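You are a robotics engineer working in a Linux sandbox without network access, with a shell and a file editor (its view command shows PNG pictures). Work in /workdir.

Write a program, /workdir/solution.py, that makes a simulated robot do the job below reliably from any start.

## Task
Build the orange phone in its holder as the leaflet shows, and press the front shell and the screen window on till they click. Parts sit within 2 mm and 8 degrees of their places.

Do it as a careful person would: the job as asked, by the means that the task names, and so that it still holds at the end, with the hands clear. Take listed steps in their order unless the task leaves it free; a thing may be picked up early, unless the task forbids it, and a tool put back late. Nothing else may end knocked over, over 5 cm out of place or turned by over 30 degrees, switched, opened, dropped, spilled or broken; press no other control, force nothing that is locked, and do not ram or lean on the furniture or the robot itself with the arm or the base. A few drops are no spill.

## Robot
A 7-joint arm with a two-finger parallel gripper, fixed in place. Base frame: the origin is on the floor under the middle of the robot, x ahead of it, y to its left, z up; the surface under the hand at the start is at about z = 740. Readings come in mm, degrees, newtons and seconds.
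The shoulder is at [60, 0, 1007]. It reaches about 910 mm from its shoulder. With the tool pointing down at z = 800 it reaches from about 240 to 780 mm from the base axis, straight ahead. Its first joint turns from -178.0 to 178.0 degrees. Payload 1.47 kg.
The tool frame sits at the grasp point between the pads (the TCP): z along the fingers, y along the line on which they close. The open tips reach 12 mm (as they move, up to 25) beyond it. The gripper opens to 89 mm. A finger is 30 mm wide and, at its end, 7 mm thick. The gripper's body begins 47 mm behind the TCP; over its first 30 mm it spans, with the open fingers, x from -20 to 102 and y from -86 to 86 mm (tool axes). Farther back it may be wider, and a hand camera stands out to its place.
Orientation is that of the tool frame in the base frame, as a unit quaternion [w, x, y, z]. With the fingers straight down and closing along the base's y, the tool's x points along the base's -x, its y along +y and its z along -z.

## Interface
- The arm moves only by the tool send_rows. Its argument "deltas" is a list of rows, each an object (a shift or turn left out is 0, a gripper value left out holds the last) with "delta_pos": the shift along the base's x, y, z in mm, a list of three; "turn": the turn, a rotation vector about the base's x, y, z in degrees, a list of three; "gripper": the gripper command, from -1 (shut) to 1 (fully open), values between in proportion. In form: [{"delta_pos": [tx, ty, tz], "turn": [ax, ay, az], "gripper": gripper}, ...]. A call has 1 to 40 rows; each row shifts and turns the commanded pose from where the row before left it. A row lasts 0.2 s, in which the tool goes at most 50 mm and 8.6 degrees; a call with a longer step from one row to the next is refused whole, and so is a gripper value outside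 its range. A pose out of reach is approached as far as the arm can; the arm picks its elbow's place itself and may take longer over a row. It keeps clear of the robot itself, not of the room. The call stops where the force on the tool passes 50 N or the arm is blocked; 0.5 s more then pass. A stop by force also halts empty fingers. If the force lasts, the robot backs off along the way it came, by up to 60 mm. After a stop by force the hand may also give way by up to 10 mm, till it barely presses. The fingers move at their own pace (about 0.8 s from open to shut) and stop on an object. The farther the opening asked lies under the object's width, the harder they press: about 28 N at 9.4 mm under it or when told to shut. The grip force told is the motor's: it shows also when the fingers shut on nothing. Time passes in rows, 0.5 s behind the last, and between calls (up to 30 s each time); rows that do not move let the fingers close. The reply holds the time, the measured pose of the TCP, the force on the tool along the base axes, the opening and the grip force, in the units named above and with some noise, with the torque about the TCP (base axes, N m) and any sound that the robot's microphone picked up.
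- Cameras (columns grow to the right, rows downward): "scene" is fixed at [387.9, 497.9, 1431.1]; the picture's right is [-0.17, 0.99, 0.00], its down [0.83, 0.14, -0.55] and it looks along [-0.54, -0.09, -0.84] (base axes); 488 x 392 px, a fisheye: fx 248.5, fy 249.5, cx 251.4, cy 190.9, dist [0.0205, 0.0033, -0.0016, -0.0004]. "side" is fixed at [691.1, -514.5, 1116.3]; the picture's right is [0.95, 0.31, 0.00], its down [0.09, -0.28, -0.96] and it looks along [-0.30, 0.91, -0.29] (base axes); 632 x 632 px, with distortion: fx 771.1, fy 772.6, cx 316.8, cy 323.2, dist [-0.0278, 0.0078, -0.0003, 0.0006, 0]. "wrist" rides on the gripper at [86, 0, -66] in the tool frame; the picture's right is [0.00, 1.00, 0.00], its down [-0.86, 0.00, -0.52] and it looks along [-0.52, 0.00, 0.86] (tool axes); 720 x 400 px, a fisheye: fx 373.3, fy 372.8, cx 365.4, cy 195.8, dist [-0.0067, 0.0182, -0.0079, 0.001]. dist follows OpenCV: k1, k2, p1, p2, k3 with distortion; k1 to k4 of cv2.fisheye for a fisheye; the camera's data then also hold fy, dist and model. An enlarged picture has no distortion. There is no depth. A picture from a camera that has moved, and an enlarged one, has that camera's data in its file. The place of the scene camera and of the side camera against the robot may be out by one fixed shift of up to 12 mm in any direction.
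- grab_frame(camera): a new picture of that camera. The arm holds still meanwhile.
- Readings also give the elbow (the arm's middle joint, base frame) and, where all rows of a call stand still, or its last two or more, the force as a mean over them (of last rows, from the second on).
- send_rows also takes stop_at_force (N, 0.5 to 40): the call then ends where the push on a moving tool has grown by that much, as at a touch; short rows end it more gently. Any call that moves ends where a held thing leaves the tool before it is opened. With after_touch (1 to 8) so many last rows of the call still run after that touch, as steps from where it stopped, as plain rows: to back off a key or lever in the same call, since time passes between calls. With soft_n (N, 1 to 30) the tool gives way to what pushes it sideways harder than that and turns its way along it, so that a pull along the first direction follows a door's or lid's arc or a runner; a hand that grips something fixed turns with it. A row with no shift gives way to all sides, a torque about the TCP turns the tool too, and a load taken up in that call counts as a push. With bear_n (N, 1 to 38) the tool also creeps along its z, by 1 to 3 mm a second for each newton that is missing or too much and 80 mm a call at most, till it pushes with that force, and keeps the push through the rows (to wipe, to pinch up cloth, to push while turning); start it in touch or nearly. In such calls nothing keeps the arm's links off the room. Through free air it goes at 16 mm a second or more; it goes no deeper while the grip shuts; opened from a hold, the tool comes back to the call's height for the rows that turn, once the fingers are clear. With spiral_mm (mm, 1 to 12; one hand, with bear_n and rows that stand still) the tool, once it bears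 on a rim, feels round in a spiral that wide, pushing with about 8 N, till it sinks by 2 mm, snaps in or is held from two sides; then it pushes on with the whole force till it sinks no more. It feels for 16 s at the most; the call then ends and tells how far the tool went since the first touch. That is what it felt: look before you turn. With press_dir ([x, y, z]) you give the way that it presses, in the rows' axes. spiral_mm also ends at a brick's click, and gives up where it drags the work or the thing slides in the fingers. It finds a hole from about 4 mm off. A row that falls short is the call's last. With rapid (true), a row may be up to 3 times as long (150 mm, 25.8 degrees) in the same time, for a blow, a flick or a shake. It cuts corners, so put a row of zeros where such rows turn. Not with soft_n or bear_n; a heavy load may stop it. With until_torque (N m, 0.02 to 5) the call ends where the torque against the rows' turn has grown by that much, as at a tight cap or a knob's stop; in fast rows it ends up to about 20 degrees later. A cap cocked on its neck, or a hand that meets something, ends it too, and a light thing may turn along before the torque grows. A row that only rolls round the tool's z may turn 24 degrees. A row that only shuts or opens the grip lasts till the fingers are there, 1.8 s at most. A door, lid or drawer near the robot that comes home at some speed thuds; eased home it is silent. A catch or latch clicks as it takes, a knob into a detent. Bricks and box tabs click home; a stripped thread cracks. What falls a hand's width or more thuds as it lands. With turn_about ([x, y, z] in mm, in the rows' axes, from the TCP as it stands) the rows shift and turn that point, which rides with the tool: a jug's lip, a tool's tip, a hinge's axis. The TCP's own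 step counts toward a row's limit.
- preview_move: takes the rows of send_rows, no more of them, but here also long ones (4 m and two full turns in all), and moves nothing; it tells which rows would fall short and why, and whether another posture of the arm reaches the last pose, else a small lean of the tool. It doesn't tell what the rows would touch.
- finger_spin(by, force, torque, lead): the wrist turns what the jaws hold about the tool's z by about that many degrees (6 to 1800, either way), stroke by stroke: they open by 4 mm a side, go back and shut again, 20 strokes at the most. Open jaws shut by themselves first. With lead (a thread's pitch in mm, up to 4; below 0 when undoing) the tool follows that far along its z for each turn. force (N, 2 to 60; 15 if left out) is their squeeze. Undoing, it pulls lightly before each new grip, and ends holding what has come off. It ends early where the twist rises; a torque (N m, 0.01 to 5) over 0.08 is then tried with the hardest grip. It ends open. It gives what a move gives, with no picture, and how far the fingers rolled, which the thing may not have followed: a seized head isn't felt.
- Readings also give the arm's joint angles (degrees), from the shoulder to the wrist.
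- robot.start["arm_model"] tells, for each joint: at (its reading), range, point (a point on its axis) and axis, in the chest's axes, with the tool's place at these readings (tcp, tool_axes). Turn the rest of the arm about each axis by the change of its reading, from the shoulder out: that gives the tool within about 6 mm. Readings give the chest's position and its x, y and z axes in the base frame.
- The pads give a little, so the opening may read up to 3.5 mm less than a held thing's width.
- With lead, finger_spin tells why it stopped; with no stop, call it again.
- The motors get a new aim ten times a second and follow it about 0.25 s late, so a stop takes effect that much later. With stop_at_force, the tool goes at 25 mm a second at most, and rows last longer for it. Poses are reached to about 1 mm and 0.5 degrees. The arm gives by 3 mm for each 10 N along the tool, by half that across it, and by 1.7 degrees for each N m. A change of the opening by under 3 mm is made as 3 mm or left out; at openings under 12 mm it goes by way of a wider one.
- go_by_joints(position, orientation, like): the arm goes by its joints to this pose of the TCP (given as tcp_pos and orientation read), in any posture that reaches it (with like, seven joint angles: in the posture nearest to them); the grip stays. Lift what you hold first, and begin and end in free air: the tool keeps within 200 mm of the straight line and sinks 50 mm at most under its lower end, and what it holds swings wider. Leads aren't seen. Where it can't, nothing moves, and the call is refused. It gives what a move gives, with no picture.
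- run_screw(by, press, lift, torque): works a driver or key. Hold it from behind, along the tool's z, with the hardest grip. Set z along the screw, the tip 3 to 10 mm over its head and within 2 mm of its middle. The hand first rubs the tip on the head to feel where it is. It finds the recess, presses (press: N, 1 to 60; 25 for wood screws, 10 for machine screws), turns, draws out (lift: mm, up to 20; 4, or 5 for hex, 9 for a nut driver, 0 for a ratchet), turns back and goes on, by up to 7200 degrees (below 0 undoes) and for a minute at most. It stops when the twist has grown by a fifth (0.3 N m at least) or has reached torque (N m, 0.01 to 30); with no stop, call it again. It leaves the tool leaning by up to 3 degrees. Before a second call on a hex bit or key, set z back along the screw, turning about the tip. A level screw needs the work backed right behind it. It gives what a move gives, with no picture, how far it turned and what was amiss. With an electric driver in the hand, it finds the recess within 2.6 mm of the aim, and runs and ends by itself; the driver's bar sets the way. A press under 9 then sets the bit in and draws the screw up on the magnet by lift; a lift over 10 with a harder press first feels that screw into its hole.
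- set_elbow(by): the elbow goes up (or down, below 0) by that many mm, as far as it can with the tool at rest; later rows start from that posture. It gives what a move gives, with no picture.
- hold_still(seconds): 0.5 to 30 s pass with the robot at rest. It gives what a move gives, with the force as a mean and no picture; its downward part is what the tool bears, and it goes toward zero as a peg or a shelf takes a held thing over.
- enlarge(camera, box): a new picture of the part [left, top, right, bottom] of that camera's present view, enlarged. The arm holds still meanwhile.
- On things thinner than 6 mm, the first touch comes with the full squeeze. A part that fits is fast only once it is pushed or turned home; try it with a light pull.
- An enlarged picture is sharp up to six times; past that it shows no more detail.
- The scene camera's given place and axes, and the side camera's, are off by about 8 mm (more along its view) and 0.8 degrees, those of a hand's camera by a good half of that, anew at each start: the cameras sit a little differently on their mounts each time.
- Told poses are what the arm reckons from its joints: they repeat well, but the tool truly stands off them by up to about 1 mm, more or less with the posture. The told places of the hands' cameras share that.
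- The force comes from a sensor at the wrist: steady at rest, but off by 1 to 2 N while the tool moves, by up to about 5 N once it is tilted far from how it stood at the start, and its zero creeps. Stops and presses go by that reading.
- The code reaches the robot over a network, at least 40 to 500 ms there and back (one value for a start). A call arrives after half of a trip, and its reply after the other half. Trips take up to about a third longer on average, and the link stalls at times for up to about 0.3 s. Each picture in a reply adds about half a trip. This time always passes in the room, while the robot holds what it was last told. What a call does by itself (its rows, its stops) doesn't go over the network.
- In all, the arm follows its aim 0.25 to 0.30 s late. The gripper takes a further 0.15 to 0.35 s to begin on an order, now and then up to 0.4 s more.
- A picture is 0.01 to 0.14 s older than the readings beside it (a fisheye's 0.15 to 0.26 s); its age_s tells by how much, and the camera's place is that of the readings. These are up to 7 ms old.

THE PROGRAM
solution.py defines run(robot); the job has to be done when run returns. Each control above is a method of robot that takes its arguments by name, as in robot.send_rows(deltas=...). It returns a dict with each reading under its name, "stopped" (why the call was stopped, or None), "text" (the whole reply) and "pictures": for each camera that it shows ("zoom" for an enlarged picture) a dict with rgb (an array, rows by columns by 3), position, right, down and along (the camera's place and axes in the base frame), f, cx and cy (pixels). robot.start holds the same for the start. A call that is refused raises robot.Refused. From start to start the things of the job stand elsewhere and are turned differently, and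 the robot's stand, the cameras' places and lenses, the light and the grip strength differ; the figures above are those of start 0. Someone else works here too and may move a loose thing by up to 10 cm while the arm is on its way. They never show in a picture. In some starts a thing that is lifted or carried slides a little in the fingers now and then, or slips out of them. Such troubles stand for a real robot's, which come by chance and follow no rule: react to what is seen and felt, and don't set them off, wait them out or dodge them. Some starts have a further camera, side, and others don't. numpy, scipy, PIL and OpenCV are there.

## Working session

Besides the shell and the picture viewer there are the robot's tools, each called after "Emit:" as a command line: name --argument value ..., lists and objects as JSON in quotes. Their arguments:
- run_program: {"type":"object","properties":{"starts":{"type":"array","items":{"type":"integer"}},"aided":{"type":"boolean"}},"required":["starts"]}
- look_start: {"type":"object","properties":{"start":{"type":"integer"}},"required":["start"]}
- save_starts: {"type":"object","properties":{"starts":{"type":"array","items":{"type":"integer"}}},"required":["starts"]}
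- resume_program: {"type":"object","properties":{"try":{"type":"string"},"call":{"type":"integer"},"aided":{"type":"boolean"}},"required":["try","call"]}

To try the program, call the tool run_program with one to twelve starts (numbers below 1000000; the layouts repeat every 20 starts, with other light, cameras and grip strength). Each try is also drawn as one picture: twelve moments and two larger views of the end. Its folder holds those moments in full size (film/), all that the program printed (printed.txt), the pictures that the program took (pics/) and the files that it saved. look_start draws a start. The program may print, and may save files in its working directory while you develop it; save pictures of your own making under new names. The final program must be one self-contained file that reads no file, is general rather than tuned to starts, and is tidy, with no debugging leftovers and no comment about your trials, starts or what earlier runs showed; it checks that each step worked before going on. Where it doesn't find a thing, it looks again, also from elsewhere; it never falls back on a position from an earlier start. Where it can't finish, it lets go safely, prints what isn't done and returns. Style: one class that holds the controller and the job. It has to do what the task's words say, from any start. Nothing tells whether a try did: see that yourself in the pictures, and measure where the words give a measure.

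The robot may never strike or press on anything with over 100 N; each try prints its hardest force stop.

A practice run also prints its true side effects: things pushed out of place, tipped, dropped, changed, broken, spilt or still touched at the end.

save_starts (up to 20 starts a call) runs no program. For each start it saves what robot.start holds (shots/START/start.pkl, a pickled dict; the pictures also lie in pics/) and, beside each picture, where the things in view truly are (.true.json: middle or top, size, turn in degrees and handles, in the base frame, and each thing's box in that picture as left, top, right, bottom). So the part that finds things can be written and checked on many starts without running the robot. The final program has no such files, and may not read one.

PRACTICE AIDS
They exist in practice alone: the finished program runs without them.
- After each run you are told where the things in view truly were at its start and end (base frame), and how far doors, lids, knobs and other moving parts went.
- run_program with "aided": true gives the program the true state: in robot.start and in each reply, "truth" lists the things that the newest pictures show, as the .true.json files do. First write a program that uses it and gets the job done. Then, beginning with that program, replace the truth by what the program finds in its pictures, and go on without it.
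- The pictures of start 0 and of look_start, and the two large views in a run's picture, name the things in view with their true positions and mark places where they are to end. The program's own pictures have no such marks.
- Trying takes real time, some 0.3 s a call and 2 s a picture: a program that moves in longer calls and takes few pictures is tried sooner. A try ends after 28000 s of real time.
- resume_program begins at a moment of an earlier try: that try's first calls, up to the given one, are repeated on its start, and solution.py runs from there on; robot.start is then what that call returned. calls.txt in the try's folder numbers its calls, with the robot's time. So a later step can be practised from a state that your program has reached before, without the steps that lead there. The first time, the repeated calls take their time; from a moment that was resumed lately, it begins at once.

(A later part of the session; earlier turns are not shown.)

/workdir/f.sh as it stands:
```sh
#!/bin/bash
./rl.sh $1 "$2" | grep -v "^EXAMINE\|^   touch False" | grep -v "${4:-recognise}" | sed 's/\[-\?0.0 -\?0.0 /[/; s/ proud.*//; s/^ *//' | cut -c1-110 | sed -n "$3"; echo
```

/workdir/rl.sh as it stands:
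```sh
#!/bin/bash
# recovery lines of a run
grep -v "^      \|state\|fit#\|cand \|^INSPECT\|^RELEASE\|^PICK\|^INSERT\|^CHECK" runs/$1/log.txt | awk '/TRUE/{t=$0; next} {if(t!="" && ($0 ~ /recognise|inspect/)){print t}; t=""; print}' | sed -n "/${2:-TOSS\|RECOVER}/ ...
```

```bash
cd /workdir; ./f.sh 030_start1073 "TOSS board" 1,16p; ./f.sh 030_start1074 "TOSS board" 1,16p; ./f.sh 030_start1074 "TOSS ringer" 1,30p;  ./f.sh 030_start1076 "TOSS ringer" 1,48p "recognise\|grips\|RESCUE"
```

```text
TOSS board [34.1 20.2 0] 7.41393497786358
RECOVER board
arrivals#253 ['[48.3 19]', '[231.0 57]']
TRUE [49.5 19.8 -0] yaw 0 tilt 21 [740.0, 760.0]
examine ('top', '[49.6 20.4 -1][-0.1 20.1 0]')
RESCUE ('board', 'top') [49.6 20.4 -1][-0.1 20.1 0] 0
drag False [49.6 20.4 -1][-0.1 20.1 0]
grips []
TRUE [49.5 19.8 -0] yaw 0 tilt 21 [740.0, 760.0]
examine None
TRUE [49.5 19.8 -0] yaw 0 tilt 21 [740.0, 760.0]
examine ('top', '[49.6 20.7 -1][-0.1 20.2 0]')
RESCUE ('board', 'top') [49.6 20.7 -1][-0.1 20.2 0] 0
drag False [49.6 20.7 -1][-0.1 20.2 0]
grips []
TRUE [49.5 19.8 -0] yaw 0 tilt 21 [740.0, 760.0]

TOSS board [84.4 16.8 0] 13.92403334057963
RECOVER board
arrivals#277 ['[69.4 16]', '[226.4 46]']
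TRUE [66.0 15.0 1] yaw 1 tilt 26 [740.0, 765.0]
examine ('top', '[66.5 15.2 0][0.0 -26.2 0]')
RESCUE ('board', 'top') [66.5 15.2 0][0.0 -26.2 0] 0
drag False [66.5 15.2 0][0.0 -26.2 0]
grips []
TRUE [66.0 15.0 1] yaw 1 tilt 26 [740.0, 765.0]
examine None
TRUE [66.0 15.0 1] yaw 1 tilt 26 [740.0, 765.0]
examine ('top', '[66.3 15.1 -0][-0.8 -25.8 0]')
RESCUE ('board', 'top') [66.3 15.1 -0][-0.8 -25.8 0] 0
drag False [66.3 15.1 -0][-0.8 -25.8 0]
grips []
arrivals#293 ['[69.3 15]', '[-1.0 11]']

TOSS ringer [82.5 71.0 0] 25
RECOVER ringer
arrivals#88 ['[55.5 75]', '[165.7 83]']
TRUE [53.9 75.2 -7] yaw 95 tilt 180 [740.0, 746.0]
examine ('back', '[54.0 75.5 -10][0]')
RESCUE ('ringer', 'back') [54.0 75.5 -10][0] 0
grips [(-60, 45, 0, '1.9')]
touch True part-seat [-214.5 -24.5 -6] [0.0 -0.3 91]
TRUE [-227.6 3.7 -1] yaw -175 tilt 180 [746.0, 752.0]
examine ('back', '[-227.8 4.0 -4][90]')
RESCUE ('ringer', 'back') [-227.8 4.0 -4][90] 0
grips [(0, 58, 88, '0.5'), (0, 20, 0, '0.5'), (15, 20, 0, '0.5'), (30, 20, 0, '0.5'), (45, 20, 0, '0.5')]
touch True part-seat [-214.9 -24.8 8] [-79.2 44.4 -46]
TRUE [-223.4 5.2 5] yaw 119 tilt 90 [743.0, 769.0]
examine None
TRUE [-223.4 5.2 5] yaw 119 tilt 90 [743.0, 769.0]
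examine None
arrivals#137 ['[-227.1 4]']
TRUE [-223.4 5.2 5] yaw 119 tilt 90 [743.0, 769.0]
examine None
arrivals#141 ['[163.7 84]']
TRUE [-223.4 5.2 5] yaw 119 tilt 90 [743.0, 769.0]
examine None
arrivals#147 []
arrivals#149 ['[-120.5 -96]', '[-120.2 -64]']
TRUE [-223.4 5.2 5] yaw 119 tilt 90 [743.0, 769.0]
examine None
TRUE [-223.4 5.2 5] yaw 119 tilt 90 [743.0, 769.0]
examine None
arrivals#157 []

TOSS ringer [156.4 85.0 0] 55
RECOVER ringer
arrivals#165 ['[161.9 92]']
TRUE [161.9 92.3 -1] yaw -50 tilt 180 [746.0, 752.0]
examine ('back', '[161.7 92.3 -4][0]')
touch True part-seat [-217.1 -25.3 -6] [-0.1 -0.5 30]
TRUE [-229.1 2.7 -1] yaw -20 tilt 180 [746.0, 752.0]
examine ('back', '[-228.6 2.8 -4][30]')
touch True part-seat [-217.3 -24.5 -6] [-0.2 0.2 1]
TRUE [-228.4 4.8 -1] yaw -50 tilt 180 [746.0, 752.0]
examine ('back', '[-228.3 4.2 -4][1]')
touch True part-seat [-216.9 -24.1 -6] [-0.1 -0.0 1]
TRUE [-228.4 4.8 -1] yaw -50 tilt 180 [746.0, 752.0]
examine ('back', '[-228.6 4.4 -4][1]')
touch True tip 1.1
drag True [-220.6 4.4 -4][1]
TRUE [-221.3 4.8 -1] yaw -50 tilt 180 [746.0, 752.0]
examine ('back', '[-221.2 4.3 -4][1]')
touch True part-seat [-216.8 -25.5 8] [-80.1 44.7 -46]
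TRUE [-224.9 4.1 5] yaw -58 tilt 90 [742.0, 770.0]
examine None
TRUE [-224.9 4.1 5] yaw -58 tilt 90 [742.0, 770.0]
examine None
arrivals#262 ['[-223.1 3]']
TRUE [-224.9 4.1 5] yaw -58 tilt 90 [742.0, 770.0]
examine None
arrivals#266 ['[180.5 88]']
TRUE [-224.9 4.1 5] yaw -58 tilt 90 [742.0, 770.0]
examine None
arrivals#270 []
arrivals#272 ['[-136.8 -102]']
TRUE [-224.9 4.1 5] yaw -58 tilt 90 [742.0, 770.0]
examine None
arrivals#278 []
recover False
RECOVER ringer
TRUE [-224.9 4.1 5] yaw -58 tilt 90 [742.0, 770.0]
examine None
TRUE [-224.9 4.1 5] yaw -58 tilt 90 [742.0, 770.0]
examine None
arrivals#284 ['[-223.3 4]']
TRUE [-224.9 4.1 5] yaw -58 tilt 90 [742.0, 770.0]
examine None
arrivals#288 ['[180.5 88]']
TRUE [-224.9 4.1 5] yaw -58 tilt 90 [742.0, 770.0]
examine None
arrivals#292 []
arrivals#294 ['[-138.0 -102]']
```

```bash
cd /workdir; ./f.sh 030_start1077 "TOSS motor" 1,30p "recognise\|RESCUE"| uniq; ./f.sh 030_start1079 "TOSS earph" 1,42p "recognise\|RESCUE\|grips"; ./f.sh 030_start1079 "TOSS earpiece" 1,24p "recognise\|RESCUE"; ./f.sh 030_start1075 "TOSS aerial" 1,10p "recognise\|RESCUE"
```

```text
TOSS motor [18.2 47.7 0] 55
RECOVER motor
arrivals#99 ['[126.9 76]', '[125.5 98]', '[66.2 65]', '[122.8 -46]', '[-113.9 -74]']
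TRUE [17.1 46.7 6] yaw -13 tilt 0 [754.0, 760.0]
examine None
TRUE [17.1 46.7 6] yaw -13 tilt 0 [754.0, 760.0]
examine None
TRUE [17.1 46.7 6] yaw -13 tilt 0 [754.0, 760.0]
examine None
TRUE [17.1 46.7 6] yaw -13 tilt 0 [754.0, 760.0]
examine ('end', '[119.7 -47.0 2][-91]')
grips [(0, 20, 0, '0.5'), (-180, 20, 0, '0.5'), (0, 32, 0, '0.5'), (-180, 32, 0, '0.5'), (0, 45, 0, '0.5')]
TRUE [17.1 46.7 6] yaw -13 tilt 0 [754.0, 760.0]
examine ('end', '[119.9 -47.5 2][-92]')
grips [(0, 20, 0, '0.5'), (-180, 20, 0, '0.5'), (0, 32, 0, '0.5'), (-180, 32, 0, '0.5'), (0, 45, 0, '0.5')]
TRUE [17.1 46.7 6] yaw -13 tilt 0 [754.0, 760.0]
examine ('end', '[119.4 -47.4 2][-91]')
drag False [119.4 -47.4 2][-91]
grips [(0, 20, 0, '0.5'), (-180, 20, 0, '0.5'), (0, 32, 0, '0.5'), (-180, 32, 0, '0.5'), (0, 45, 0, '0.5')]
TRUE [17.1 46.7 6] yaw -13 tilt 0 [754.0, 760.0]
examine ('end', '[119.7 -48.3 2][-92]')
grips [(0, 20, 0, '0.5'), (-180, 20, 0, '0.5'), (0, 32, 0, '0.5'), (-180, 32, 0, '0.5'), (0, 45, 0, '0.5')]
TRUE [17.1 46.7 6] yaw -13 tilt 0 [754.0, 760.0]
examine ('end', '[119.4 -47.9 2][-92]')
grips [(0, 20, 0, '0.5'), (-180, 20, 0, '0.5'), (0, 32, 0, '0.5'), (-180, 32, 0, '0.5'), (0, 45, 0, '0.5')]
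TRUE [17.1 46.7 6] yaw -13 tilt 0 [754.0, 760.0]
examine ('end', '[119.5 -48.5 2][-91]')
TRUE [17.1 46.7 6] yaw -13 tilt 0 [754.0, 760.0]
examine ('end', '[119.5 -48.8 2][-91]')
arrivals#199 []

TOSS earphone connector [31.8 38.0 0] 0
RECOVER earphone connector
arrivals#241 ['[76.7 76]']
examine ('back', '[75.6 78.9 -10][61]')
touch True tip -4.6
drag True [69.9 84.6 -10][61]
examine ('back', '[69.9 83.8 -10][61]')
touch True part-seat [-208.0 -30.0 13] [0.1 0.5 1]
TRUE [-268.3 28.7 -1] yaw -169 tilt 180 [746.0, 752.0]
examine None
TRUE [-268.3 28.7 -1] yaw -169 tilt 180 [746.0, 752.0]
examine None
arrivals#278 ['[-265.7 29]', '[66.0 83]']
TRUE [-268.3 28.7 -1] yaw -169 tilt 180 [746.0, 752.0]
examine ('back', '[-268.1 28.9 1][-79]')
TRUE [-268.3 28.7 -1] yaw -169 tilt 180 [746.0, 752.0]
examine ('back', '[-268.4 29.4 0][-79]')
TRUE [-268.3 28.7 -1] yaw -169 tilt 180 [746.0, 752.0]
examine ('back', '[-268.3 29.0 1][-79]')
drag False [-268.3 29.0 1][-79]
TRUE [-269.1 28.0 -1] yaw -169 tilt 180 [746.0, 752.0]
examine ('back', '[-268.0 28.7 2][-75]')
TRUE [-269.1 28.0 -1] yaw -169 tilt 180 [746.0, 752.0]
examine ('back', '[-268.5 28.7 0][-79]')
TRUE [-269.1 28.0 -1] yaw -169 tilt 180 [746.0, 752.0]
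examine ('back', '[-268.3 28.6 0][-79]')
TRUE [-269.1 28.0 -1] yaw -169 tilt 180 [746.0, 752.0]
examine ('back', '[-268.2 28.8 0][-78]')
arrivals#355 []
arrivals#359 ['[115.6 50]']
TRUE [-269.1 28.0 -1] yaw -169 tilt 180 [746.0, 752.0]
examine None
arrivals#367 ['[116.9 48]', '[109.4 106]']
TRUE [-269.1 28.0 -1] yaw -169 tilt 180 [746.0, 752.0]
examine None
TRUE [-269.1 28.0 -1] yaw -169 tilt 180 [746.0, 752.0]
examine None
arrivals#373 ['[-267.6 28]']
TRUE [-269.1 28.0 -1] yaw -169 tilt 180 [746.0, 752.0]
examine ('back', '[-268.1 28.7 -0][-79]')
recover False
RECOVER earphone connector

TOSS earpiece [15.7 -5.1 0] -30
RECOVER earpiece
arrivals#550 ['[9.5 -19]']
TRUE [12.6 -19.9 11] yaw 9 tilt 169 [760.0, 765.0]
examine ('back', '[13.2 -19.3 11][8]')
grips [(0, 20, 0, '0.5'), (-180, 20, 0, '0.5'), (0, 32, 0, '0.5'), (0, 45, 0, '0.5'), (0, 10, 0, '0.5')]
TRUE [13.3 -19.2 11] yaw -0 tilt 180 [760.0, 764.0]
examine ('back', '[13.9 -19.2 11][-0]')
grips [(0, 20, 0, '0.5'), (-180, 20, 0, '0.5'), (0, 32, 0, '0.5'), (-180, 32, 0, '0.5'), (0, 45, 0, '0.5')]
TRUE [11.9 -19.2 11] yaw -0 tilt 180 [760.0, 764.0]
examine ('back', '[12.3 -19.0 6][0]')
drag False [12.3 -19.0 6][0]
grips []
TRUE [11.9 -19.2 11] yaw -0 tilt 180 [760.0, 764.0]
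examine ('back', '[12.9 -19.3 11][0]')
grips [(0, 20, 0, '0.5'), (-180, 20, 0, '0.5'), (0, 32, 0, '0.5'), (-180, 32, 0, '0.5'), (0, 45, 0, '0.5')]
TRUE [11.9 -19.2 11] yaw -0 tilt 180 [760.0, 764.0]
examine ('back', '[12.4 -19.2 11][0]')
grips [(0, 20, 0, '0.5'), (-180, 20, 0, '0.5'), (0, 32, 0, '0.5'), (-180, 32, 0, '0.5'), (0, 45, 0, '0.5')]
TRUE [10.5 -19.2 11] yaw -0 tilt 180 [760.0, 764.0]
examine ('back', '[11.0 -19.6 11][0]')
TRUE [10.5 -19.2 11] yaw -0 tilt 180 [760.0, 764.0]
examine ('back', '[11.4 -19.7 11][0]')
arrivals#625 []

TOSS aerial [62.6 -39.8 0] 0
RECOVER aerial
arrivals#166 ['[75.5 -45]']
TRUE [75.4 -45.2 -7] yaw 89 tilt 0 [740.0, 746.0]
examine ('top', '[75.9 -45.0 -10][-90]')
grips [(-180, 20, 0, '0.5'), (-180, 32, 0, '1.9'), (-180, 10, 0, '0.5'), (0, 45, 0, '3.4'), (-180, 45, 0, '3.4
touch True part-seat [-211.7 60.2 -6] [-0.2 0.2 -6]
TRUE [-212.2 11.3 -1] yaw 174 tilt 0 [746.0, 752.0]
examine ('top', '[-212.3 10.8 -4][-6]')
recover True
```

```bash
cd /workdir && ls && ls src && wc -l src/*.py && cat src/a_head.py
```

```text
Ms.pkl
__pycache__
cal1.py
colours.py
ev.py
f.sh
fl.py
geo.py
geo2.py
geo3.py
he17.npy
he5.npy
lg.sh
lib_explore.py
meas.py
mos.py
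mos2.py
obl.py
obl2.py
pics
plan.py
rc.py
rl.sh
runs
sheet.py
shots
sm.py
sm2.py
solution.py
src
start0
t_arr.py
t_arr2.py
t_arr3.py
t_ask.py
t_board.py
t_cal.py
t_cell.py
t_diff.py
t_foot.py
t_moved.py
t_nov.py
t_rec.py
t_slide.py
t_slope.py
t_veil.py
t_win.py
tab.py
tab2.py
v
vf.py
vis.py
vs.py
a_head.024
a_head.025
a_head.027
a_head.028
a_head.py
b_core.024
b_core.025
b_core.027
b_core.028
b_core.py
c_job.024
c_job.025
c_job.027
c_job.028
c_job.py
e1.py
e10.py
e2.py
e3.py
e4.py
e5.py
e6.py
e7.py
e8.py
e9.py
ed.py
holders.pkl
mk.sh
mkf.sh
t_all.py
t_bench.py
t_body.py
t_drag.py
t_grip.py
t_grip2.py
t_hand.py
t_hand2.py
t_holder.py
t_ik.py
t_look.py
t_near.py
t_plan.py
t_rel.py
t_spot.py
t_sv.py
t_sweep.py
truth.pkl
z_collect.py
z_dev.025
z_dev.028
z_dev.py
z_near.py
z_obl.py
z_touch.py
   645 src/a_head.py
   282 src/b_core.py
   594 src/c_job.py
    85 src/e1.py
     8 src/e10.py
    29 src/e2.py
    88 src/e3.py
    21 src/e4.py
    46 src/e5.py
    57 src/e6.py
    55 src/e7.py
    38 src/e8.py
   129 src/e9.py
     3 src/ed.py
    23 src/t_all.py
     9 src/t_bench.py
    29 src/t_body.py
    13 src/t_drag.py
    12 src/t_grip.py
    10 src/t_grip2.py
    18 src/t_hand.py
    23 src/t_hand2.py
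    13 src/t_holder.py
    29 src/t_ik.py
    18 src/t_look.py
    22 src/t_near.py
    19 src/t_plan.py
    16 src/t_rel.py
    22 src/t_spot.py
     6 src/t_sv.py
    19 src/t_sweep.py
    10 src/z_collect.py
   126 src/z_dev.py
    19 src/z_near.py
    18 src/z_obl.py
    17 src/z_touch.py
  2571 total
"""Builds the orange phone in its holder, part by part as the leaflet shows.

Lengths are in mm and angles in degrees. Poses are 4 x 4 matrices. Every part has its origin in the
middle of its underside, with y toward the earpiece end of the phone and z up.
"""
import re
from itertools import islice

import cv2
import numpy as np
from scipy.ndimage import gaussian_filter1d
from scipy.optimize import least_squares
from scipy.spatial.transform import Rotation

SHOULDER = (60, 0, 1007)
TABLE = 740.0
MAT_TOP, HOLDER_TOP, POST_TOP = TABLE + 6, TABLE + 10, TABLE + 13

MAT, WOOD, ORANGE, GREEN = (70, 110, 150), (110, 80, 55), (200, 105, 55), (60, 110, 70)
BLACK, KEY, GREY, SILVER, GOLD = (50, 50, 50), (85, 85, 85), (140, 140, 135), (205, 200, 190), (215, 175, 80)

# Cues: how the colour changes from just outside an outline to just inside it.
LIGHTER, DARKER = (.33, .33, .33), (-.33, -.33, -.33)
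WARMER, COOLER, REDDER = (.5, 0, -.5), (-.5, 0, .5), (1, 0, 0)
LESS_BLUE, MORE_GREEN, GREENER, PALER, ANY = (0, 0, -1), (0, 1, 0), (-.6, .5, -.6), (.4, 0, .6), (0, 0, 0)


def face(x, y, width, length, height, colour, cue, foot=None, corner=.6):
    """A patch of a part as seen from above; a length of 0 makes it a disc.

    Its outline shows at `height`, and at `foot` on the side that faces the camera. Without a cue
    the outline is not measured.
    """
    return dict(x=x, y=y, width=width, length=length, height=height, colour=colour, cue=cue,
                foot=height if foot is None else foot, corner=corner)


HOUSING_POCKETS = {
    'cell': (0, -14, 38, 56), 'motor': (16, 27, 8, 16), 'ringer': (-12, 28, 20, 0),
    'earphone connector': (-19, 47.5, 8, 13), 'camera': (2, 47, 10, 10),
    'left diode': (-11, 60, 9, 9), 'right diode': (11, 60, 9, 9),
    'mouthpiece': (11, -60.3, 8, 0), 'charging connector': (-7, -60.3, 13, 8), 'aerial': (0, -49, 44, 8)}
BOARD_POCKETS = {'earpiece': (0, 58.5, 15, 7), 'screen': (0, 24, 44, 56),
                 'number pad': (0, -43.5, 44, 37), 'call keys': (0, -14.5, 44, 16)}
HOLDER_STOPS = ([(x, y, 7.92, 19.9) for x in (-33.3, 33.3) for y in (-48, 48)]
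                + [(0, y, 29.9, 7.92) for y in (-72.3, 72.3)])
CONTACTS = [face(x, y, 6.05, 0, 1.1, SILVER, LIGHTER) for x in (-14, 0, 14) for y in (-56.5, -47.85, -39.2, -30.55, -14.5)]
DIODE = [face(0, 0, 9, 9, 4.1, SILVER, ANY, corner=.9), face(0, 0, 6.5, 0, 4.6, GOLD, LESS_BLUE, 4.2)]

FACES = {
    'holder': [face(0, 0, 82, 160, 0, SILVER, None)]
    + [face(*stop, 3.3, BLACK, DARKER, 0, 1) for stop in HOLDER_STOPS],
    'housing': [face(0, 0, 58, 136, 6, ORANGE, WARMER, 0, 6), face(0, 0, 54.4, 132.4, 4, GREY, COOLER, 6, 10)]
    + [face(x, y, w + .7, l and l + .7, 4, ORANGE, LESS_BLUE, corner=.8) for x, y, w, l in HOUSING_POCKETS.values()]
    + [face(x, y, 8, 9, 8.4, ORANGE, None) for x in (-22.5, 22.5) for y in (-62, 62)],
    'cell': [face(0, 0, 37.7, 55.7, 6, SILVER, REDDER, 0, .9), face(0, 19.7, 38, 16.6, 6, (55, 90, 165), None),
             face(0, 18.5, 27, 5.5, 6, (150, 165, 200), None), face(0, -17, 24, 8, 6, GREY, None)]
    + [face(0, y, 27, 3.6, 6, GREY, None) for y in (3.7, -2.4)]
    + [face(x, 26.3, 3, 3, 6, GOLD, WARMER, corner=.4) for x in (-12, -7, -2)],
    'motor': [face(0, 0, 8, 16, 5.5, (50, 95, 165), (-1, 0, .3), 0, .9), face(0, 0, 5, 7, 5.9, SILVER, REDDER, corner=.4)],
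    'ringer': [face(0, 0, 20, 0, 3.6, BLACK, LESS_BLUE, 0), face(0, 0, 15.1, 0, 5.8, SILVER, LIGHTER)],
    'earphone connector': [face(0, 0, 8, 13, 5.5, (75, 145, 85), (0, .5, -.5), 0, .9),
                           face(0, 0, 2, 9, 5.9, GOLD, REDDER, corner=.4)],
    'camera': [face(0, 0, 10, 10, 5.5, BLACK, LESS_BLUE, 0, .9), face(0, 0, 7, 7, 5.9, GOLD, REDDER, corner=.4)],
    'left diode': DIODE,
    'right diode': DIODE,
    'mouthpiece': [face(0, 0, 8, 0, 5.7, (175, 60, 55), WARMER, 0), face(0, 0, 4.5, 0, 5.9, GOLD, MORE_GREEN)],
    'charging connector': [face(0, 0, 12.7, 7.7, 5.5, SILVER, REDDER, 0, .9)]
    + [face(x, 0, 1.35, 3.1, 5.9, BLACK, DARKER, corner=.3) for x in (-3.15, 3.15)],
    'aerial': [face(0, 0, 44, 8, 5.5, (205, 160, 60), WARMER, 0, .9)]
    + [face(0, y, 36.2, 1.3, 5.9, ORANGE, (.3, -1, 0), corner=.3) for y in (-2, 2)],
    'board': [face(0, 0, 50, 127, 3, GREEN, GREENER, 0, 3)]
    + [face(x, y, w + .7, l + .7, 3, GREEN, ANY, corner=1.5) for x, y, w, l in BOARD_POCKETS.values()]
    + CONTACTS + [face(x, 60, 3.25, 0, 3, BLACK, ANY) for x in (-21.5, 21.5)],
    'contacts': [face(0, 0, 50, 127, 3, GREEN, None)] + CONTACTS,
    'earpiece': [face(0, 0, 15, 7, 3.6, GREY, REDDER, 0, .9), face(0, 0, 11, 3.6, 3.8, BLACK, DARKER, corner=.4)],
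    'screen': [face(0, 0, 43.25, 55.3, 4, SILVER, REDDER), face(0, 0, 40.75, 51.6, 4, BLACK, DARKER)],
    'number pad': [face(0, 0, 44, 37, 2.1, GREY, REDDER, 0, 1.5), face(0, 0, 41.45, 34.4, 7.4, KEY, DARKER, 2.4, 2.5)]
    + [face(x, y, 2.5, 4, 7.4, SILVER, None) for x in (-14, 0, 14) for y in (-13, -4.3, 4.3, 13)]
    + [face(x, 0, .7, 34.6, 7.4, BLACK, DARKER, corner=.35) for x in (-7.05, 7.05)]
    + [face(0, y, 41.6, .7, 7.4, BLACK, DARKER, corner=.35) for y in (-8.8, 0, 8.8)],
    'call keys': [face(0, 0, 44, 16, 2.1, GREY, REDDER, 0, 1.5), face(0, 0, 41.45, 13.4, 7.4, KEY, DARKER, 2.4, 2.5),
                  face(-2.1, 0, 4.3, 0, 7.4, SILVER, LIGHTER), face(-2.1, 0, 2.6, 0, 7.4, KEY, DARKER),
                  face(2.3, 0, 3.4, 4.2, 7.4, GREY, None), face(-14, 0, 9, 2.6, 7.4, (85, 140, 95), None),
                  face(14, 0, 9, 2.6, 7.4, (160, 90, 85), None)]
    + [face(x, 0, .7, 11, 7.4, BLACK, DARKER, corner=.35) for x in (-7.05, 7.05)],
    'shell': [face(0, 0, 57.8, 135.8, 9.9, BLACK, LESS_BLUE, 0, 7), face(0, 24, 53, 59.4, 11.05, ORANGE, WARMER, 9.9, 3),
              face(0, 24, 48, 56.8, 9.9, BLACK, COOLER, 11.05, 1.5)]
    + [face(0, y, w, l, 9.9, MAT, None) for y, w, l in ((-43.5, 42.8, 35.85), (-14.5, 42.8, 14.9), (24, 39.85, 49.85))]
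    + [face(0, y, 12, .7, 9.9, SILVER, LIGHTER, corner=.3) for y in (58, 59.6, 61.2)],
    'window': [face(0, 0, 46.8, 55.9, 1, (115, 128, 145), PALER, 0)],
}


def size_of(faces):
    height = 6 if faces is DIODE else round(max(f['height'] for f in faces))
    return faces[0]['width'], faces[0]['length'] or faces[0]['width'], height


def tumbled(name):
    """The looks of a stray part on any ground: top up and, if it is small, on its back, a side or an end.

    A plain face has its longer side along x.
    """
    body, *marks = FACES[name]
    looks = {(name, 'top'): [body if body['cue'] is PALER else {**body, 'cue': ANY}, *marks]}
    long, short = sorted(size_of(FACES[name])[:2], reverse=True)
    thick = max(f['height'] for f in FACES[name]) - .2
    if short < 30:
        sides = {'back': (long, short * bool(body['length']), thick), 'side': (long, thick, short)}
        if short < long < 20:
            sides['end'] = short, thick, long
        looks.update({(name, side): [face(0, 0, *size, body['colour'], ANY, 0, .9)] for side, size in sides.items()})
    return looks


LOOKS = {name: tumbled(name) for name in FACES}
FACES.update({look: faces for looks in LOOKS.values() for look, faces in looks.items()})
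SIZES = {name: size_of(faces) for name, faces in FACES.items()}

# Solid blocks (x, y, width, length, bottom, top) of the things that aren't simply a box.
BLOCKS = {
    'holder': [(0, 0, 82, 160, -10, 0)] + [(*stop, 0, 3.3) for stop in HOLDER_STOPS],
    'housing': [(0, 0, 58, 136, 0, 4)]
    + [block for s in (-1, 1) for block in (
        (28.1 * s, 0, 1.8, 136, 0, 6), (0, 67.1 * s, 58, 1.8, 0, 6), (22.5 * s, 62, 8, 9, 0, 8.4),
        (22.5 * s, -62, 8, 9, 0, 8.4), (21.5 * s, 60, 2.4, 2.4, 0, 13), (26 * s, -60, 1.6, 6, 0, 12))],
    'number pad': [(0, 0, 44, 37, 0, 2.4), (0, 0, 41.45, 34.4, 0, 7.4)],
    'call keys': [(0, 0, 44, 16, 0, 2.4), (0, 0, 41.45, 13.4, 0, 7.4)],
    'shell': [(0, y, 58, length, 0, 9.9) for y, length in ((-64.7, 6.6), (-23.8, 3.6), (-4, 6.1), (58.45, 19.1))]
    + [block for s in (-1, 1) for block in ((25.2 * s, 0, 7.6, 136, 0, 9.9), (20.7 * s, 24, 1.6, 50, 0, 9.9),
                                            (25.25 * s, 24, 2.5, 59.4, 0, 11.05), (0, 24 + 29.05 * s, 53, 1.3, 0, 11.05))],
}

# The leaflet's steps: what each part goes on, where it sits there, and the height of the edge it has to pass.
STEPS = {
    'housing': ('holder', (0, 0, 0), 3.3),
    **{name: ('housing', (*HOUSING_POCKETS[name][:2], 2), 4) for name in HOUSING_POCKETS},
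    'board': ('housing', (0, 0, 8.4), 13),
    **{name: ('board', (*BOARD_POCKETS[name][:2], 1.1), 3) for name in BOARD_POCKETS},
    'shell': ('housing', (0, 0, 6), 13),
    'window': ('shell', (0, 24, 9.9), 13.05),
}

# How to hold a part: the hand's yaws against it and its leans in order of choice, the height of the fingertips on
# the part, and the top and width of what they pinch. A leaning hand holds by the fingers' lower corners, which
# keeps the fingers off the neighbours.
ACROSS, ALONG, STEEP, SHALLOW = (0, 180), (-90, 90), (25, 30, 35, 20), (10, 15, 20, 25, 30)
GRIPS = {
    'housing': (ACROSS, SHALLOW, 1.5, 6, 58),
    'cell': (ACROSS, (15, 20, 25, 30, 35), 3.4, 6, 38),
    'motor': (ACROSS, STEEP, 3.4, 5.7, 8),
    'ringer': ((-38,), (*STEEP, 39), 1.4, 3.6, 20),
    'earphone connector': (ACROSS, (30, 35, 25), 3.3, 5.7, 8),
    'camera': (ACROSS, STEEP, 2.4, 5.7, 10),
    'left diode': (ALONG, (30, 25, 35), 1.9, 4.2, 9),
    'right diode': (ALONG, (30, 25, 35), 1.9, 4.2, 9),
    'mouthpiece': (ALONG, STEEP, 2.4, 5.7, 8),
    'charging connector': (ALONG, STEEP, 3.3, 5.7, 8),
    'aerial': (ACROSS, STEEP, 3.3, 5.7, 44),
    'board': (ACROSS, SHALLOW, -1.5, 3, 50),
    'earpiece': (ACROSS, STEEP, 1.4, 3.7, 15),
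    'screen': (ACROSS, SHALLOW, 1.5, 4, 44),
    'number pad': (ACROSS, (15, 20, 25, 10), 3.6, 7.4, 41.6),
    'call keys': (ACROSS, (20, 25, 15), 3.6, 7.4, 41.6),
    'shell': (ACROSS, SHALLOW, 3, 9.9, 58),
    'window': (ACROSS, (0,), -2, 1, 46.8),
}

# These go in inner edge first, as the outer finger has to stay above the housing's rim.
TIPPED = {'left diode': 6.5, 'right diode': 6.5, 'mouthpiece': -6.5}

# Beside these, the fingertips have to be above the housing's rim before they open.
WIDE = ('cell', 'aerial')

# A part that is to be rolled onto its next face is taken at this lean.
ROLL_LEAN = 58

# How far the fingertips have to get below the top of a stray part for a sure grip.
FIRM_BITE = 2.3

# How far the parts that carry others can shift and turn in their seats.
PLAY = {'housing': (.45, .4), 'board': (1.1, .8), 'shell': (.6, .4)}

# In the housing, the board's contacts are the only marks on it that can't be taken for other edges.
MARKS = {'board': 'contacts'}

# Where a fingertip feels whether a part is down, if not in the middle of its top.
FEEL_AT = {'housing': (0, 0, 2), 'board': (0, 4, 1.1), 'number pad': (0, 0, 7.4), 'call keys': (0, 0, 7.4),
           'shell': (0, 9.3, 11.05)}
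CLICKING = ('shell', 'window')
UNPROPPED = ('housing', 'shell')
COVERED = {'board': 'housing', 'shell': 'board'}
FELT_FLAT = ('screen', 'number pad', 'call keys', *CLICKING)
TURNS = (0, 180, 30, -30, 60, 90, -60, -90, 120, -120, 150, -150)
ATTEMPTS = 6

# How far each joint is to stay from the ends of its range. The first and the fourth keep the arm off its own base.
JOINT_MARGINS = np.array([19, 5, 5, 12, 5, 5, 8])

# Places in the holder's frame from above which the mats on its two sides are in view.
LOOKOUTS = [(-165, -110), (-165, 20), (165, 20), (165, -110)]
SPARE_LOOKOUTS = [(240, -40), (90, -40), (-90, -40), (-240, -40)]

# The leaflet stands behind the holder and leans back, and other people's things stand beyond the left mat.
# These corners of the hand have to stay clear of them.
LEAFLET_FOOT, LEAFLET_SLOPE, MATS_END, CLUTTER_HEIGHT = 135, .36, -290, 55
HAND = [(x, s * y, z) for x, y, z in ((102, 30, -47), (102, 30, -77), (20, 86, -47), (-58, 35, -84), (-55, 55, -230))
        for s in (-1, 1)]


def pose(shift=(0, 0, 0), turn=(0, 0, 0)):
    matrix = np.eye(4)
    matrix[:3, :3] = Rotation.from_rotvec(turn, degrees=True).as_matrix()
    matrix[:3, 3] = shift
    return matrix


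def shifted(matrix, shift):
    return pose(shift) @ matrix


def apply(matrix, points):
    return np.asarray(points, float) @ matrix[:3, :3].T + matrix[:3, 3]


def inverse(matrix):
    return np.linalg.inv(matrix)


def turn_of(matrix):
    return Rotation.from_matrix(matrix[:3, :3]).as_rotvec(degrees=True)


def yaw_of(matrix):
    return np.degrees(np.arctan2(matrix[1, 0], matrix[0, 0]))


def bearing_of(matrix):
    return np.degrees(np.arctan2(matrix[1, 3], matrix[0, 3] - SHOULDER[0]))


def distance(one, other):
    """How far apart two poses are, seen from above."""
    return np.linalg.norm(one[:2, 3] - other[:2, 3])


def attitude(yaw, lean):
    """Fingers down and leaning toward the camera's side, which at a yaw of 0 is +y."""
    down = np.eye(4)
    down[:3, :3] = [[0, 1, 0], [1, 0, 0], [0, 0, -1]]
    return pose(turn=(0, 0, yaw)) @ pose(turn=(lean, 0, 0)) @ down


def lookout(bearing):
    """A tool pose high above the table, with the camera looking down."""
    return pose(SHOULDER, (0, 0, bearing - 90)) @ pose((0, 420, 95)) @ attitude(0, 30)


def tip_at(point, yaw, lean, opening):
    """The tool pose that puts the lowest place midway between the fingertips on a point."""
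    tool = attitude(yaw, lean)
< truncated lines 408-528 >
...urn np.where(cues.any(-1), (change * cues).sum(-1), np.linalg.norm(change, axis=-1) / 1.7)


def prepared(view, name):
    """A clear part shows by raising the weakest of the three colours, whatever it lies on."""
    if FACES[name][0]['cue'] is not PALER:
        return view
    return {**view, 'image': np.repeat((view['image'] * view['balance']).min(-1, keepdims=True), 3, -1)}


def find_edges(view, where, points, normals, cues, reach):
    """Looks across each outline sample for its edge: the pixel found, the normal and the edge's strength."""
    pixels = project(view, apply(where, points))
    along = project(view, apply(where, points + .1 * np.cross((0, 0, 1), normals))) - pixels
    along /= np.linalg.norm(along, axis=1, keepdims=True)
    across = along[:, ::-1] * (-1, 1)
    outward = project(view, apply(where, points + .1 * normals)) - pixels
    across *= np.sign((across * outward).sum(1, keepdims=True))
    steps = np.arange(-round(reach) - 4, round(reach) + 4.1, .5)
    line = pixels[:, None] + across[:, None] * steps[:, None]
    profile = np.mean([sample(view['image'], line + along[:, None] * k) for k in (-3, -1.5, 0, 1.5, 3)], axis=0)
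    edge = contrast(-2 * gaussian_filter1d(profile, 2, axis=1, order=1), cues[:, None])
    peaks = (edge >= np.roll(edge, 1, 1)) & (edge >= np.roll(edge, -1, 1))
    best = np.argmax((edge * peaks * np.exp(-.5 * (steps / reach) ** 2))[:, 8:-8], 1) + 8
    index = np.arange(len(best))
    before, strength, after = edge[index, best - 1], edge[index, best], edge[index, best + 1]
    offset = steps[best] + np.clip(.25 * (before - after) / np.minimum(before - 2 * strength + after, -1e-6), -.5, .5)
    return pixels + across * offset[:, None], across, strength * peaks[index, best]


def fit(view, name, guess, slack, solids=(), span=0., yaws=(0,)):
    """Fits a part's outlines to a picture. Returns its pose and the share of the outline that was found.

    `slack` is how far each of the three shifts and three turns may be off from the guess. `span` and
    `yaws` widen the first search; `solids` may hide the part.
    """
    view, outline, eye = prepared(view, name), outline_of(name), view['camera'][:3, 3]
    near = ((apply(inverse(guess), eye)[:2] - outline[:, :2]) * outline[:, 2:4]).sum(1) > 0
    points = np.c_[outline[:, :2], np.where(near, outline[:, 5], outline[:, 4])]
    placed = apply(guess, points)
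    seen = in_picture(view, project(view, placed), 8) & ~hidden(placed, eye, solids)
    seen &= ~hidden(placed, eye, [(guess, BLOCKS.get(name, []))], -.3)
    if seen.sum() < 12:
        return guess, 0.
    points, normals, cues = points[seen], np.c_[outline[seen, 2:4], np.zeros(seen.sum())], outline[seen, 6:9]
    pixel = np.linalg.norm(placed[seen] - eye, axis=1).mean() / view['focal'][0]
    grain = max(.3, 1.5 * pixel, span / 20)
    change = np.zeros(6)
    if span:
        soft = cv2.GaussianBlur(view['image'], (0, 0), max(.7, .5 * grain / pixel))
        ticks = np.arange(-round(span / grain), round(span / grain) + 1) * grain
        shifts = np.array([(x, y, 0) for x in ticks for y in ticks])
        few, best = slice(None, None, 1 + len(points) // 160), -np.inf
        for yaw in yaws:
            inside, outside = (sample(soft, project(view, apply(guess, apply(
                pose(turn=(0, 0, yaw)), points[few] + side * normals[few]) + shifts[:, None])))
                for side in (-grain, grain))
            score = np.tanh(contrast(inside - outside, cues[few]) / 30).mean(1) - np.hypot(*shifts.T[:2]) / span / 30
            if score.max() > best:
                best, change = score.max(), np.r_[shifts[score.argmax()], 0, 0, yaw]

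    def moved(by):
        return guess @ pose(by[:3], by[3:])

    stiffness = np.diag(1 / np.square(slack))
    for reach in np.maximum(np.array([2.5, 1.5, .8, .8]) * grain / pixel, 2):
        edges, across, strength = find_edges(view, moved(change), points, normals, cues, reach)

        def misses(by):
            return ((project(view, apply(moved(by), points)) - edges) * across).sum(1)

        slope = np.array([misses(change + 1e-3 * axis) - misses(change) for axis in np.eye(6)]).T * 1e3
        for _ in range(5):
            miss = misses(change)
            weight = np.tanh(np.maximum(strength, 0) / 4) ** 2 / (1 + (miss / max(.5, reach / 5)) ** 2)
            weighted = slope.T * weight
            change -= np.linalg.solve(weighted @ slope + stiffness, weighted @ miss + stiffness @ change)
    found = (abs(misses(change)) < max(1., .15 / pixel)) * np.tanh(np.maximum(strength, 0) / 3)
    inner = outline[seen, 9] > 0
    if inner.any() and not inner.all():
        # A part has to show its marks, and against the mat its outer outline too.
        around = sample(view['image'], project(view, apply(moved(change), points + 3 * normals))[None, ~inner])
        if name != 'holder' and is_mat(around).mean() > .5:
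            return moved(change), min(found.mean(), 2 * found[inner].mean(), 2 * found[~inner].mean())
        if is_small(name):
            return moved(change), min(found.mean(), 2 * found[inner].mean())
    return moved(change), found.mean()


def freedom(name, across, up, yaw, tilt=0):
    """The slack of a fit. A round part has no yaw to measure."""
    return np.maximum([across, across, up, tilt, tilt, yaw * (not is_round(name))], .01)


def fit_loosely(view, name, guess, solids, span, yaws):
    """Fits a part at the guessed height and tilt, or at others if that fits clearly better."""
    where, found = fit(view, name, guess, freedom(name, 5, 0, 5), solids, span, yaws)
    raised, found_raised = fit(view, name, where, freedom(name, 5, 5, 5), solids, 1.5)
    if found_raised > found + .1:
        where, found = raised, found_raised
    tilted, found_tilted = fit(view, name, where, freedom(name, 5, 5, 5, 8), solids, 2)
    return (tilted, found_tilted) if found_tilted > found + .15 else (where, found)


def fit_holder(view, guess, span):
    """Fits the holder while the camera's place on the hand, and so its distance from the holder, is in doubt."""
    ray = guess[:3, 3] - view['camera'][:3, 3]
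    fits = []
    for farther in (0, -6, 6, -12, 12, -18, 18, -24, 24):
        where = shifted(guess, farther * ray / np.linalg.norm(ray))
        for reach, yaws in ((span, (-3, -1.5, 0, 1.5, 3)), (2, (0,))):
            where, found = fit(view, 'holder', where, (10, 10, 10, 2, 2, 3), view['fingers'], reach, yaws)
        fits.append((where, found))
        if found > .95:
            break
    return max(fits, key=lambda item: item[1])


def crossing(eyes, points):
    """The point nearest to all the lines of sight from these eyes through these points."""
    rays = np.subtract(points, eyes)
    rays /= np.linalg.norm(rays, axis=1, keepdims=True)
    across = np.eye(3) - rays[:, :, None] * rays[:, None]
    return np.linalg.solve(across.sum(0), np.einsum('nij,nj->i', across, eyes))


def tints(image):
    """Two hues and a faint brightness, all zero on the mat, so that shadows and gloss count little."""
    def raw(colours):
        red, green, blue = np.moveaxis(np.float32(colours), -1, 0)
        total = red + green + blue
        return np.stack([(red - blue) / (total + 30), (green - (red + blue) / 2) / (total + 30), .1 * np.log(total + 30)], -1)

    return raw(image) - raw(MAT)


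def ground_point(eye, direction, height):
    return eye + direction * (height - eye[2]) / direction[2]


def spot(view, name, yaws, height):
    """Places in a picture that look like the part lying at that height, as (likeness, pose), best first."""
    grain = .7 if max(SIZES[name]) < 25 else 1.4
    template = template_of(name, grain)
    eye, top = view['camera'][:3, 3], height + np.median([f['height'] for f in FACES[name]])
    middle = ground_point(eye, view['camera'][:3, 2], top)
    ticks = np.arange(-view['field'], view['field'], grain)
    grid = np.stack([*np.meshgrid(ticks, ticks), np.zeros((len(ticks),) * 2)], -1)
    corner = np.array(template.shape[1::-1]) // 2
    found = []
    for yaw in yaws:
        plane = pose(middle, (0, 0, yaw))
        pixels = project(view, apply(plane, grid))
        plan = sample(view['image'], pixels) * view['balance']
        plan[~in_picture(view, pixels, 0)] = MAT
        pattern = cv2.matchTemplate(plan[..., 0], template[..., 0], cv2.TM_CCOEFF_NORMED)
        unlike = cv2.matchTemplate(tints(plan), tints(template), cv2.TM_SQDIFF) / np.square(tints(template)).sum()
        likeness = .45 * pattern + .55 * (1 - unlike)
        for _ in range(3):
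            _, best, _, at = cv2.minMaxLoc(likeness)
            found.append((best, plane @ pose((*ticks[at + corner], height - top))))
            cv2.circle(likeness, at, int(corner.min()), -1, -1)
    return sorted(found, key=lambda item: -item[0])


def arrivals(before, after, name):
    """Points at which something like the part has turned up between two pictures from one place, likeliest first."""
    eye, grain, near = after['camera'][:3, 3], .5, np.ones((5, 5))
    ticks = np.arange(-after['field'], after['field'], grain)
    grid = np.stack([*np.meshgrid(ticks, ticks), np.zeros((len(ticks),) * 2)], -1)
    grid += ground_point(eye, after['camera'][:3, 2], HOLDER_TOP)
    plans, shown = [], True
    for view in (before, after):
        pixels = project(view, grid)
        plans.append(cv2.GaussianBlur(sample(view['image'], pixels) * after['balance'], (0, 0), .8))
        shown &= in_picture(view, pixels, 2)
    old, new = np.log(np.float32(plans) + 25)
    new -= np.median((new - old)[shown], axis=0)
    # What the earlier picture shows a millimetre away doesn't count as a change.
    change = np.linalg.norm(new - np.clip(new, cv2.erode(old, near), cv2.dilate(old, near)), axis=-1) * shown
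    changed = cv2.morphologyEx((change > .13).astype(np.uint8), cv2.MORPH_OPEN, np.ones((3, 3)))
    count, labels = cv2.connectedComponents(cv2.morphologyEx(changed, cv2.MORPH_CLOSE, near))
    palette, area, found = tints([f['colour'] for f in FACES[name]]), np.prod(SIZES[name][:2]) / grain ** 2, []
    for blob in (labels == label for label in range(1, count)):
        unlike = np.linalg.norm(tints(plans[1][blob])[:, None] - palette, axis=-1).min(1)
        weight = change[blob] * np.exp(-(unlike / .16) ** 2)
        point = np.average(grid[blob], 0, weight + 1e-3)
        if blob.sum() < 5 * area and weight.sum() > area / 100 and not hidden(point[None], eye, after['fingers'], 3)[0]:
            found.append((weight.sum() / max(area, blob.sum()), point))
    return [point for score, point in sorted(found, key=lambda item: -item[0]) if score > .04]


def stands_out(view, look, where):
    """The share of a look's outer outline that has the part's one colour inside and another outside."""
    outline = outline_of(look)
    outline = outline[outline[:, 9] == 0]
    inside, outside = (np.log(sample(view['image'], project(view, apply(where, np.c_[
        outline[:, :2] + side * outline[:, 2:4], outline[:, 4]]))[None])[0] * view['balance'] + 25) for side in (-.7, 1.2))
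    colour = np.median(inside, axis=0)
    off = colour - np.log(np.add(FACES[look][0]['colour'], 25))
    likeness = np.clip(2.5 - abs(off.mean()) / .35 - np.linalg.norm(off - off.mean()) / .25, 0, 1)
    return likeness * np.mean(np.linalg.norm(outside - colour, axis=1) > .06 + 1.5 * np.linalg.norm(inside - colour, axis=1))


def askew(view, look, guess):
    """Poses round a guess at which a part's outlines match a picture: level ones near by, then any."""
    view, outline, eye = prepared(view, look), outline_of(look), view['camera'][:3, 3]
    outline = outline[::1 + len(outline) // 130]
    points, normals = outline[:, [0, 1, 4]], outline[:, 2:5] * (1, 1, 0)
    grain = max(SIZES[look]) ** .6 / 10
    soft = cv2.GaussianBlur(view['image'], (0, 0), .6 * grain * view['focal'][0] / np.linalg.norm(guess[:3, 3] - eye))
    shifts = np.array([(x, y, 0) for x in range(-15, 16) for y in range(-15, 16)]) * 1.2 * grain
    offsets = (project(view, guess[:3, 3] + shifts) - project(view, guess[:3, 3]))[:, None]
    steepest, matches, plain = np.degrees(np.arctan2(25, SIZES[look][1::-1])), [], []
    for share, way in [(0, 0)] + [(share, np.radians(way)) for share in (.3, .65, 1) for way in range(0, 360, 45)]:
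        tilt = share * steepest * (np.cos(way), np.sin(way))
        for yaw in range(-40, 41, 4):
            where = guess @ pose(turn=(0, 0, yaw)) @ pose(turn=(*tilt, 0))
            inside, outside = (sample(soft, project(view, apply(where, points + side * normals)) + offsets)
                               for side in (-grain, grain))
            score = np.tanh(contrast(inside - outside, outline[:, 6:9]) / 15).mean(1)
            matches.append((score.max(), shifted(where, shifts[score.argmax()])))
            if not share:
                score -= np.hypot(*shifts.T[:2]) / grain / 60
                plain.append((score.max(), shifted(where, shifts[score.argmax()])))
    return [where for found, count in ((plain, 2), (matches, 6))
            for _, where in sorted(found, key=lambda match: -match[0])[:count]]


def fit_askew(view, look, guess, solids):
    """Fits a long part that may lie turned, and tilted against something."""
    fits = []
    for where in askew(view, look, guess):
        for _ in range(3):
            where, found = fit(view, look, where, freedom(look, 5, 5, 5, 8), solids, 2.5, (-2, 0, 2))
        fits.append((where, found))
    return max(fits, key=lambda item: item[1])


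def recognise(view, name, guess, solids, span):
    """Tries all the looks of a stray part near a guessed pose. Returns the best as (score, look, pose)."""
    if not is_small(name):
        where, found = fit_askew(view, (name, 'top'), guess, solids)
        return found, (name, 'top'), where
    fits = []
    for look in LOOKS[name]:
        width, length, _ = SIZES[look]
        widest = 45 if width == length else 90
        yaws = [0] if is_round(look) else np.arange(-widest, widest, min(7.5, 120 / max(width, length)))
        where, found = fit(view, look, guess, freedom(look, 5, 1, 90), solids, span, yaws)
        if look[1] == 'top' and width > 25 and found < .8:
            tilted, found_tilted = fit_askew(view, look, guess, solids)
            if found_tilted > max(.6, found + .1):
                where, found = tilted, found_tilted
        marked = (look[1] == 'top') * np.clip(4 * found - 1.5, 0, 1)
        fits.append(((found + stands_out(view, look, where)) / 2 + .3 * marked, look, where))
    score, look, where = max(fits, key=lambda item: item[0])
    if look == ('call keys', 'top'):
        # Only the red and the green lettering tell the two ends apart.
        lettering = [[(side * x, y, 7.4) for x in np.linspace(10, 18, 25) for y in (-1, 0, 1)] for side in (-1, 1)]
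        left, right = sample(view['image'], project(view, apply(where, lettering))).mean(1) @ (1, -1, 0)
        where = where @ pose(turn=(0, 0, 180 * (left > right)))
    return score, look, where
```

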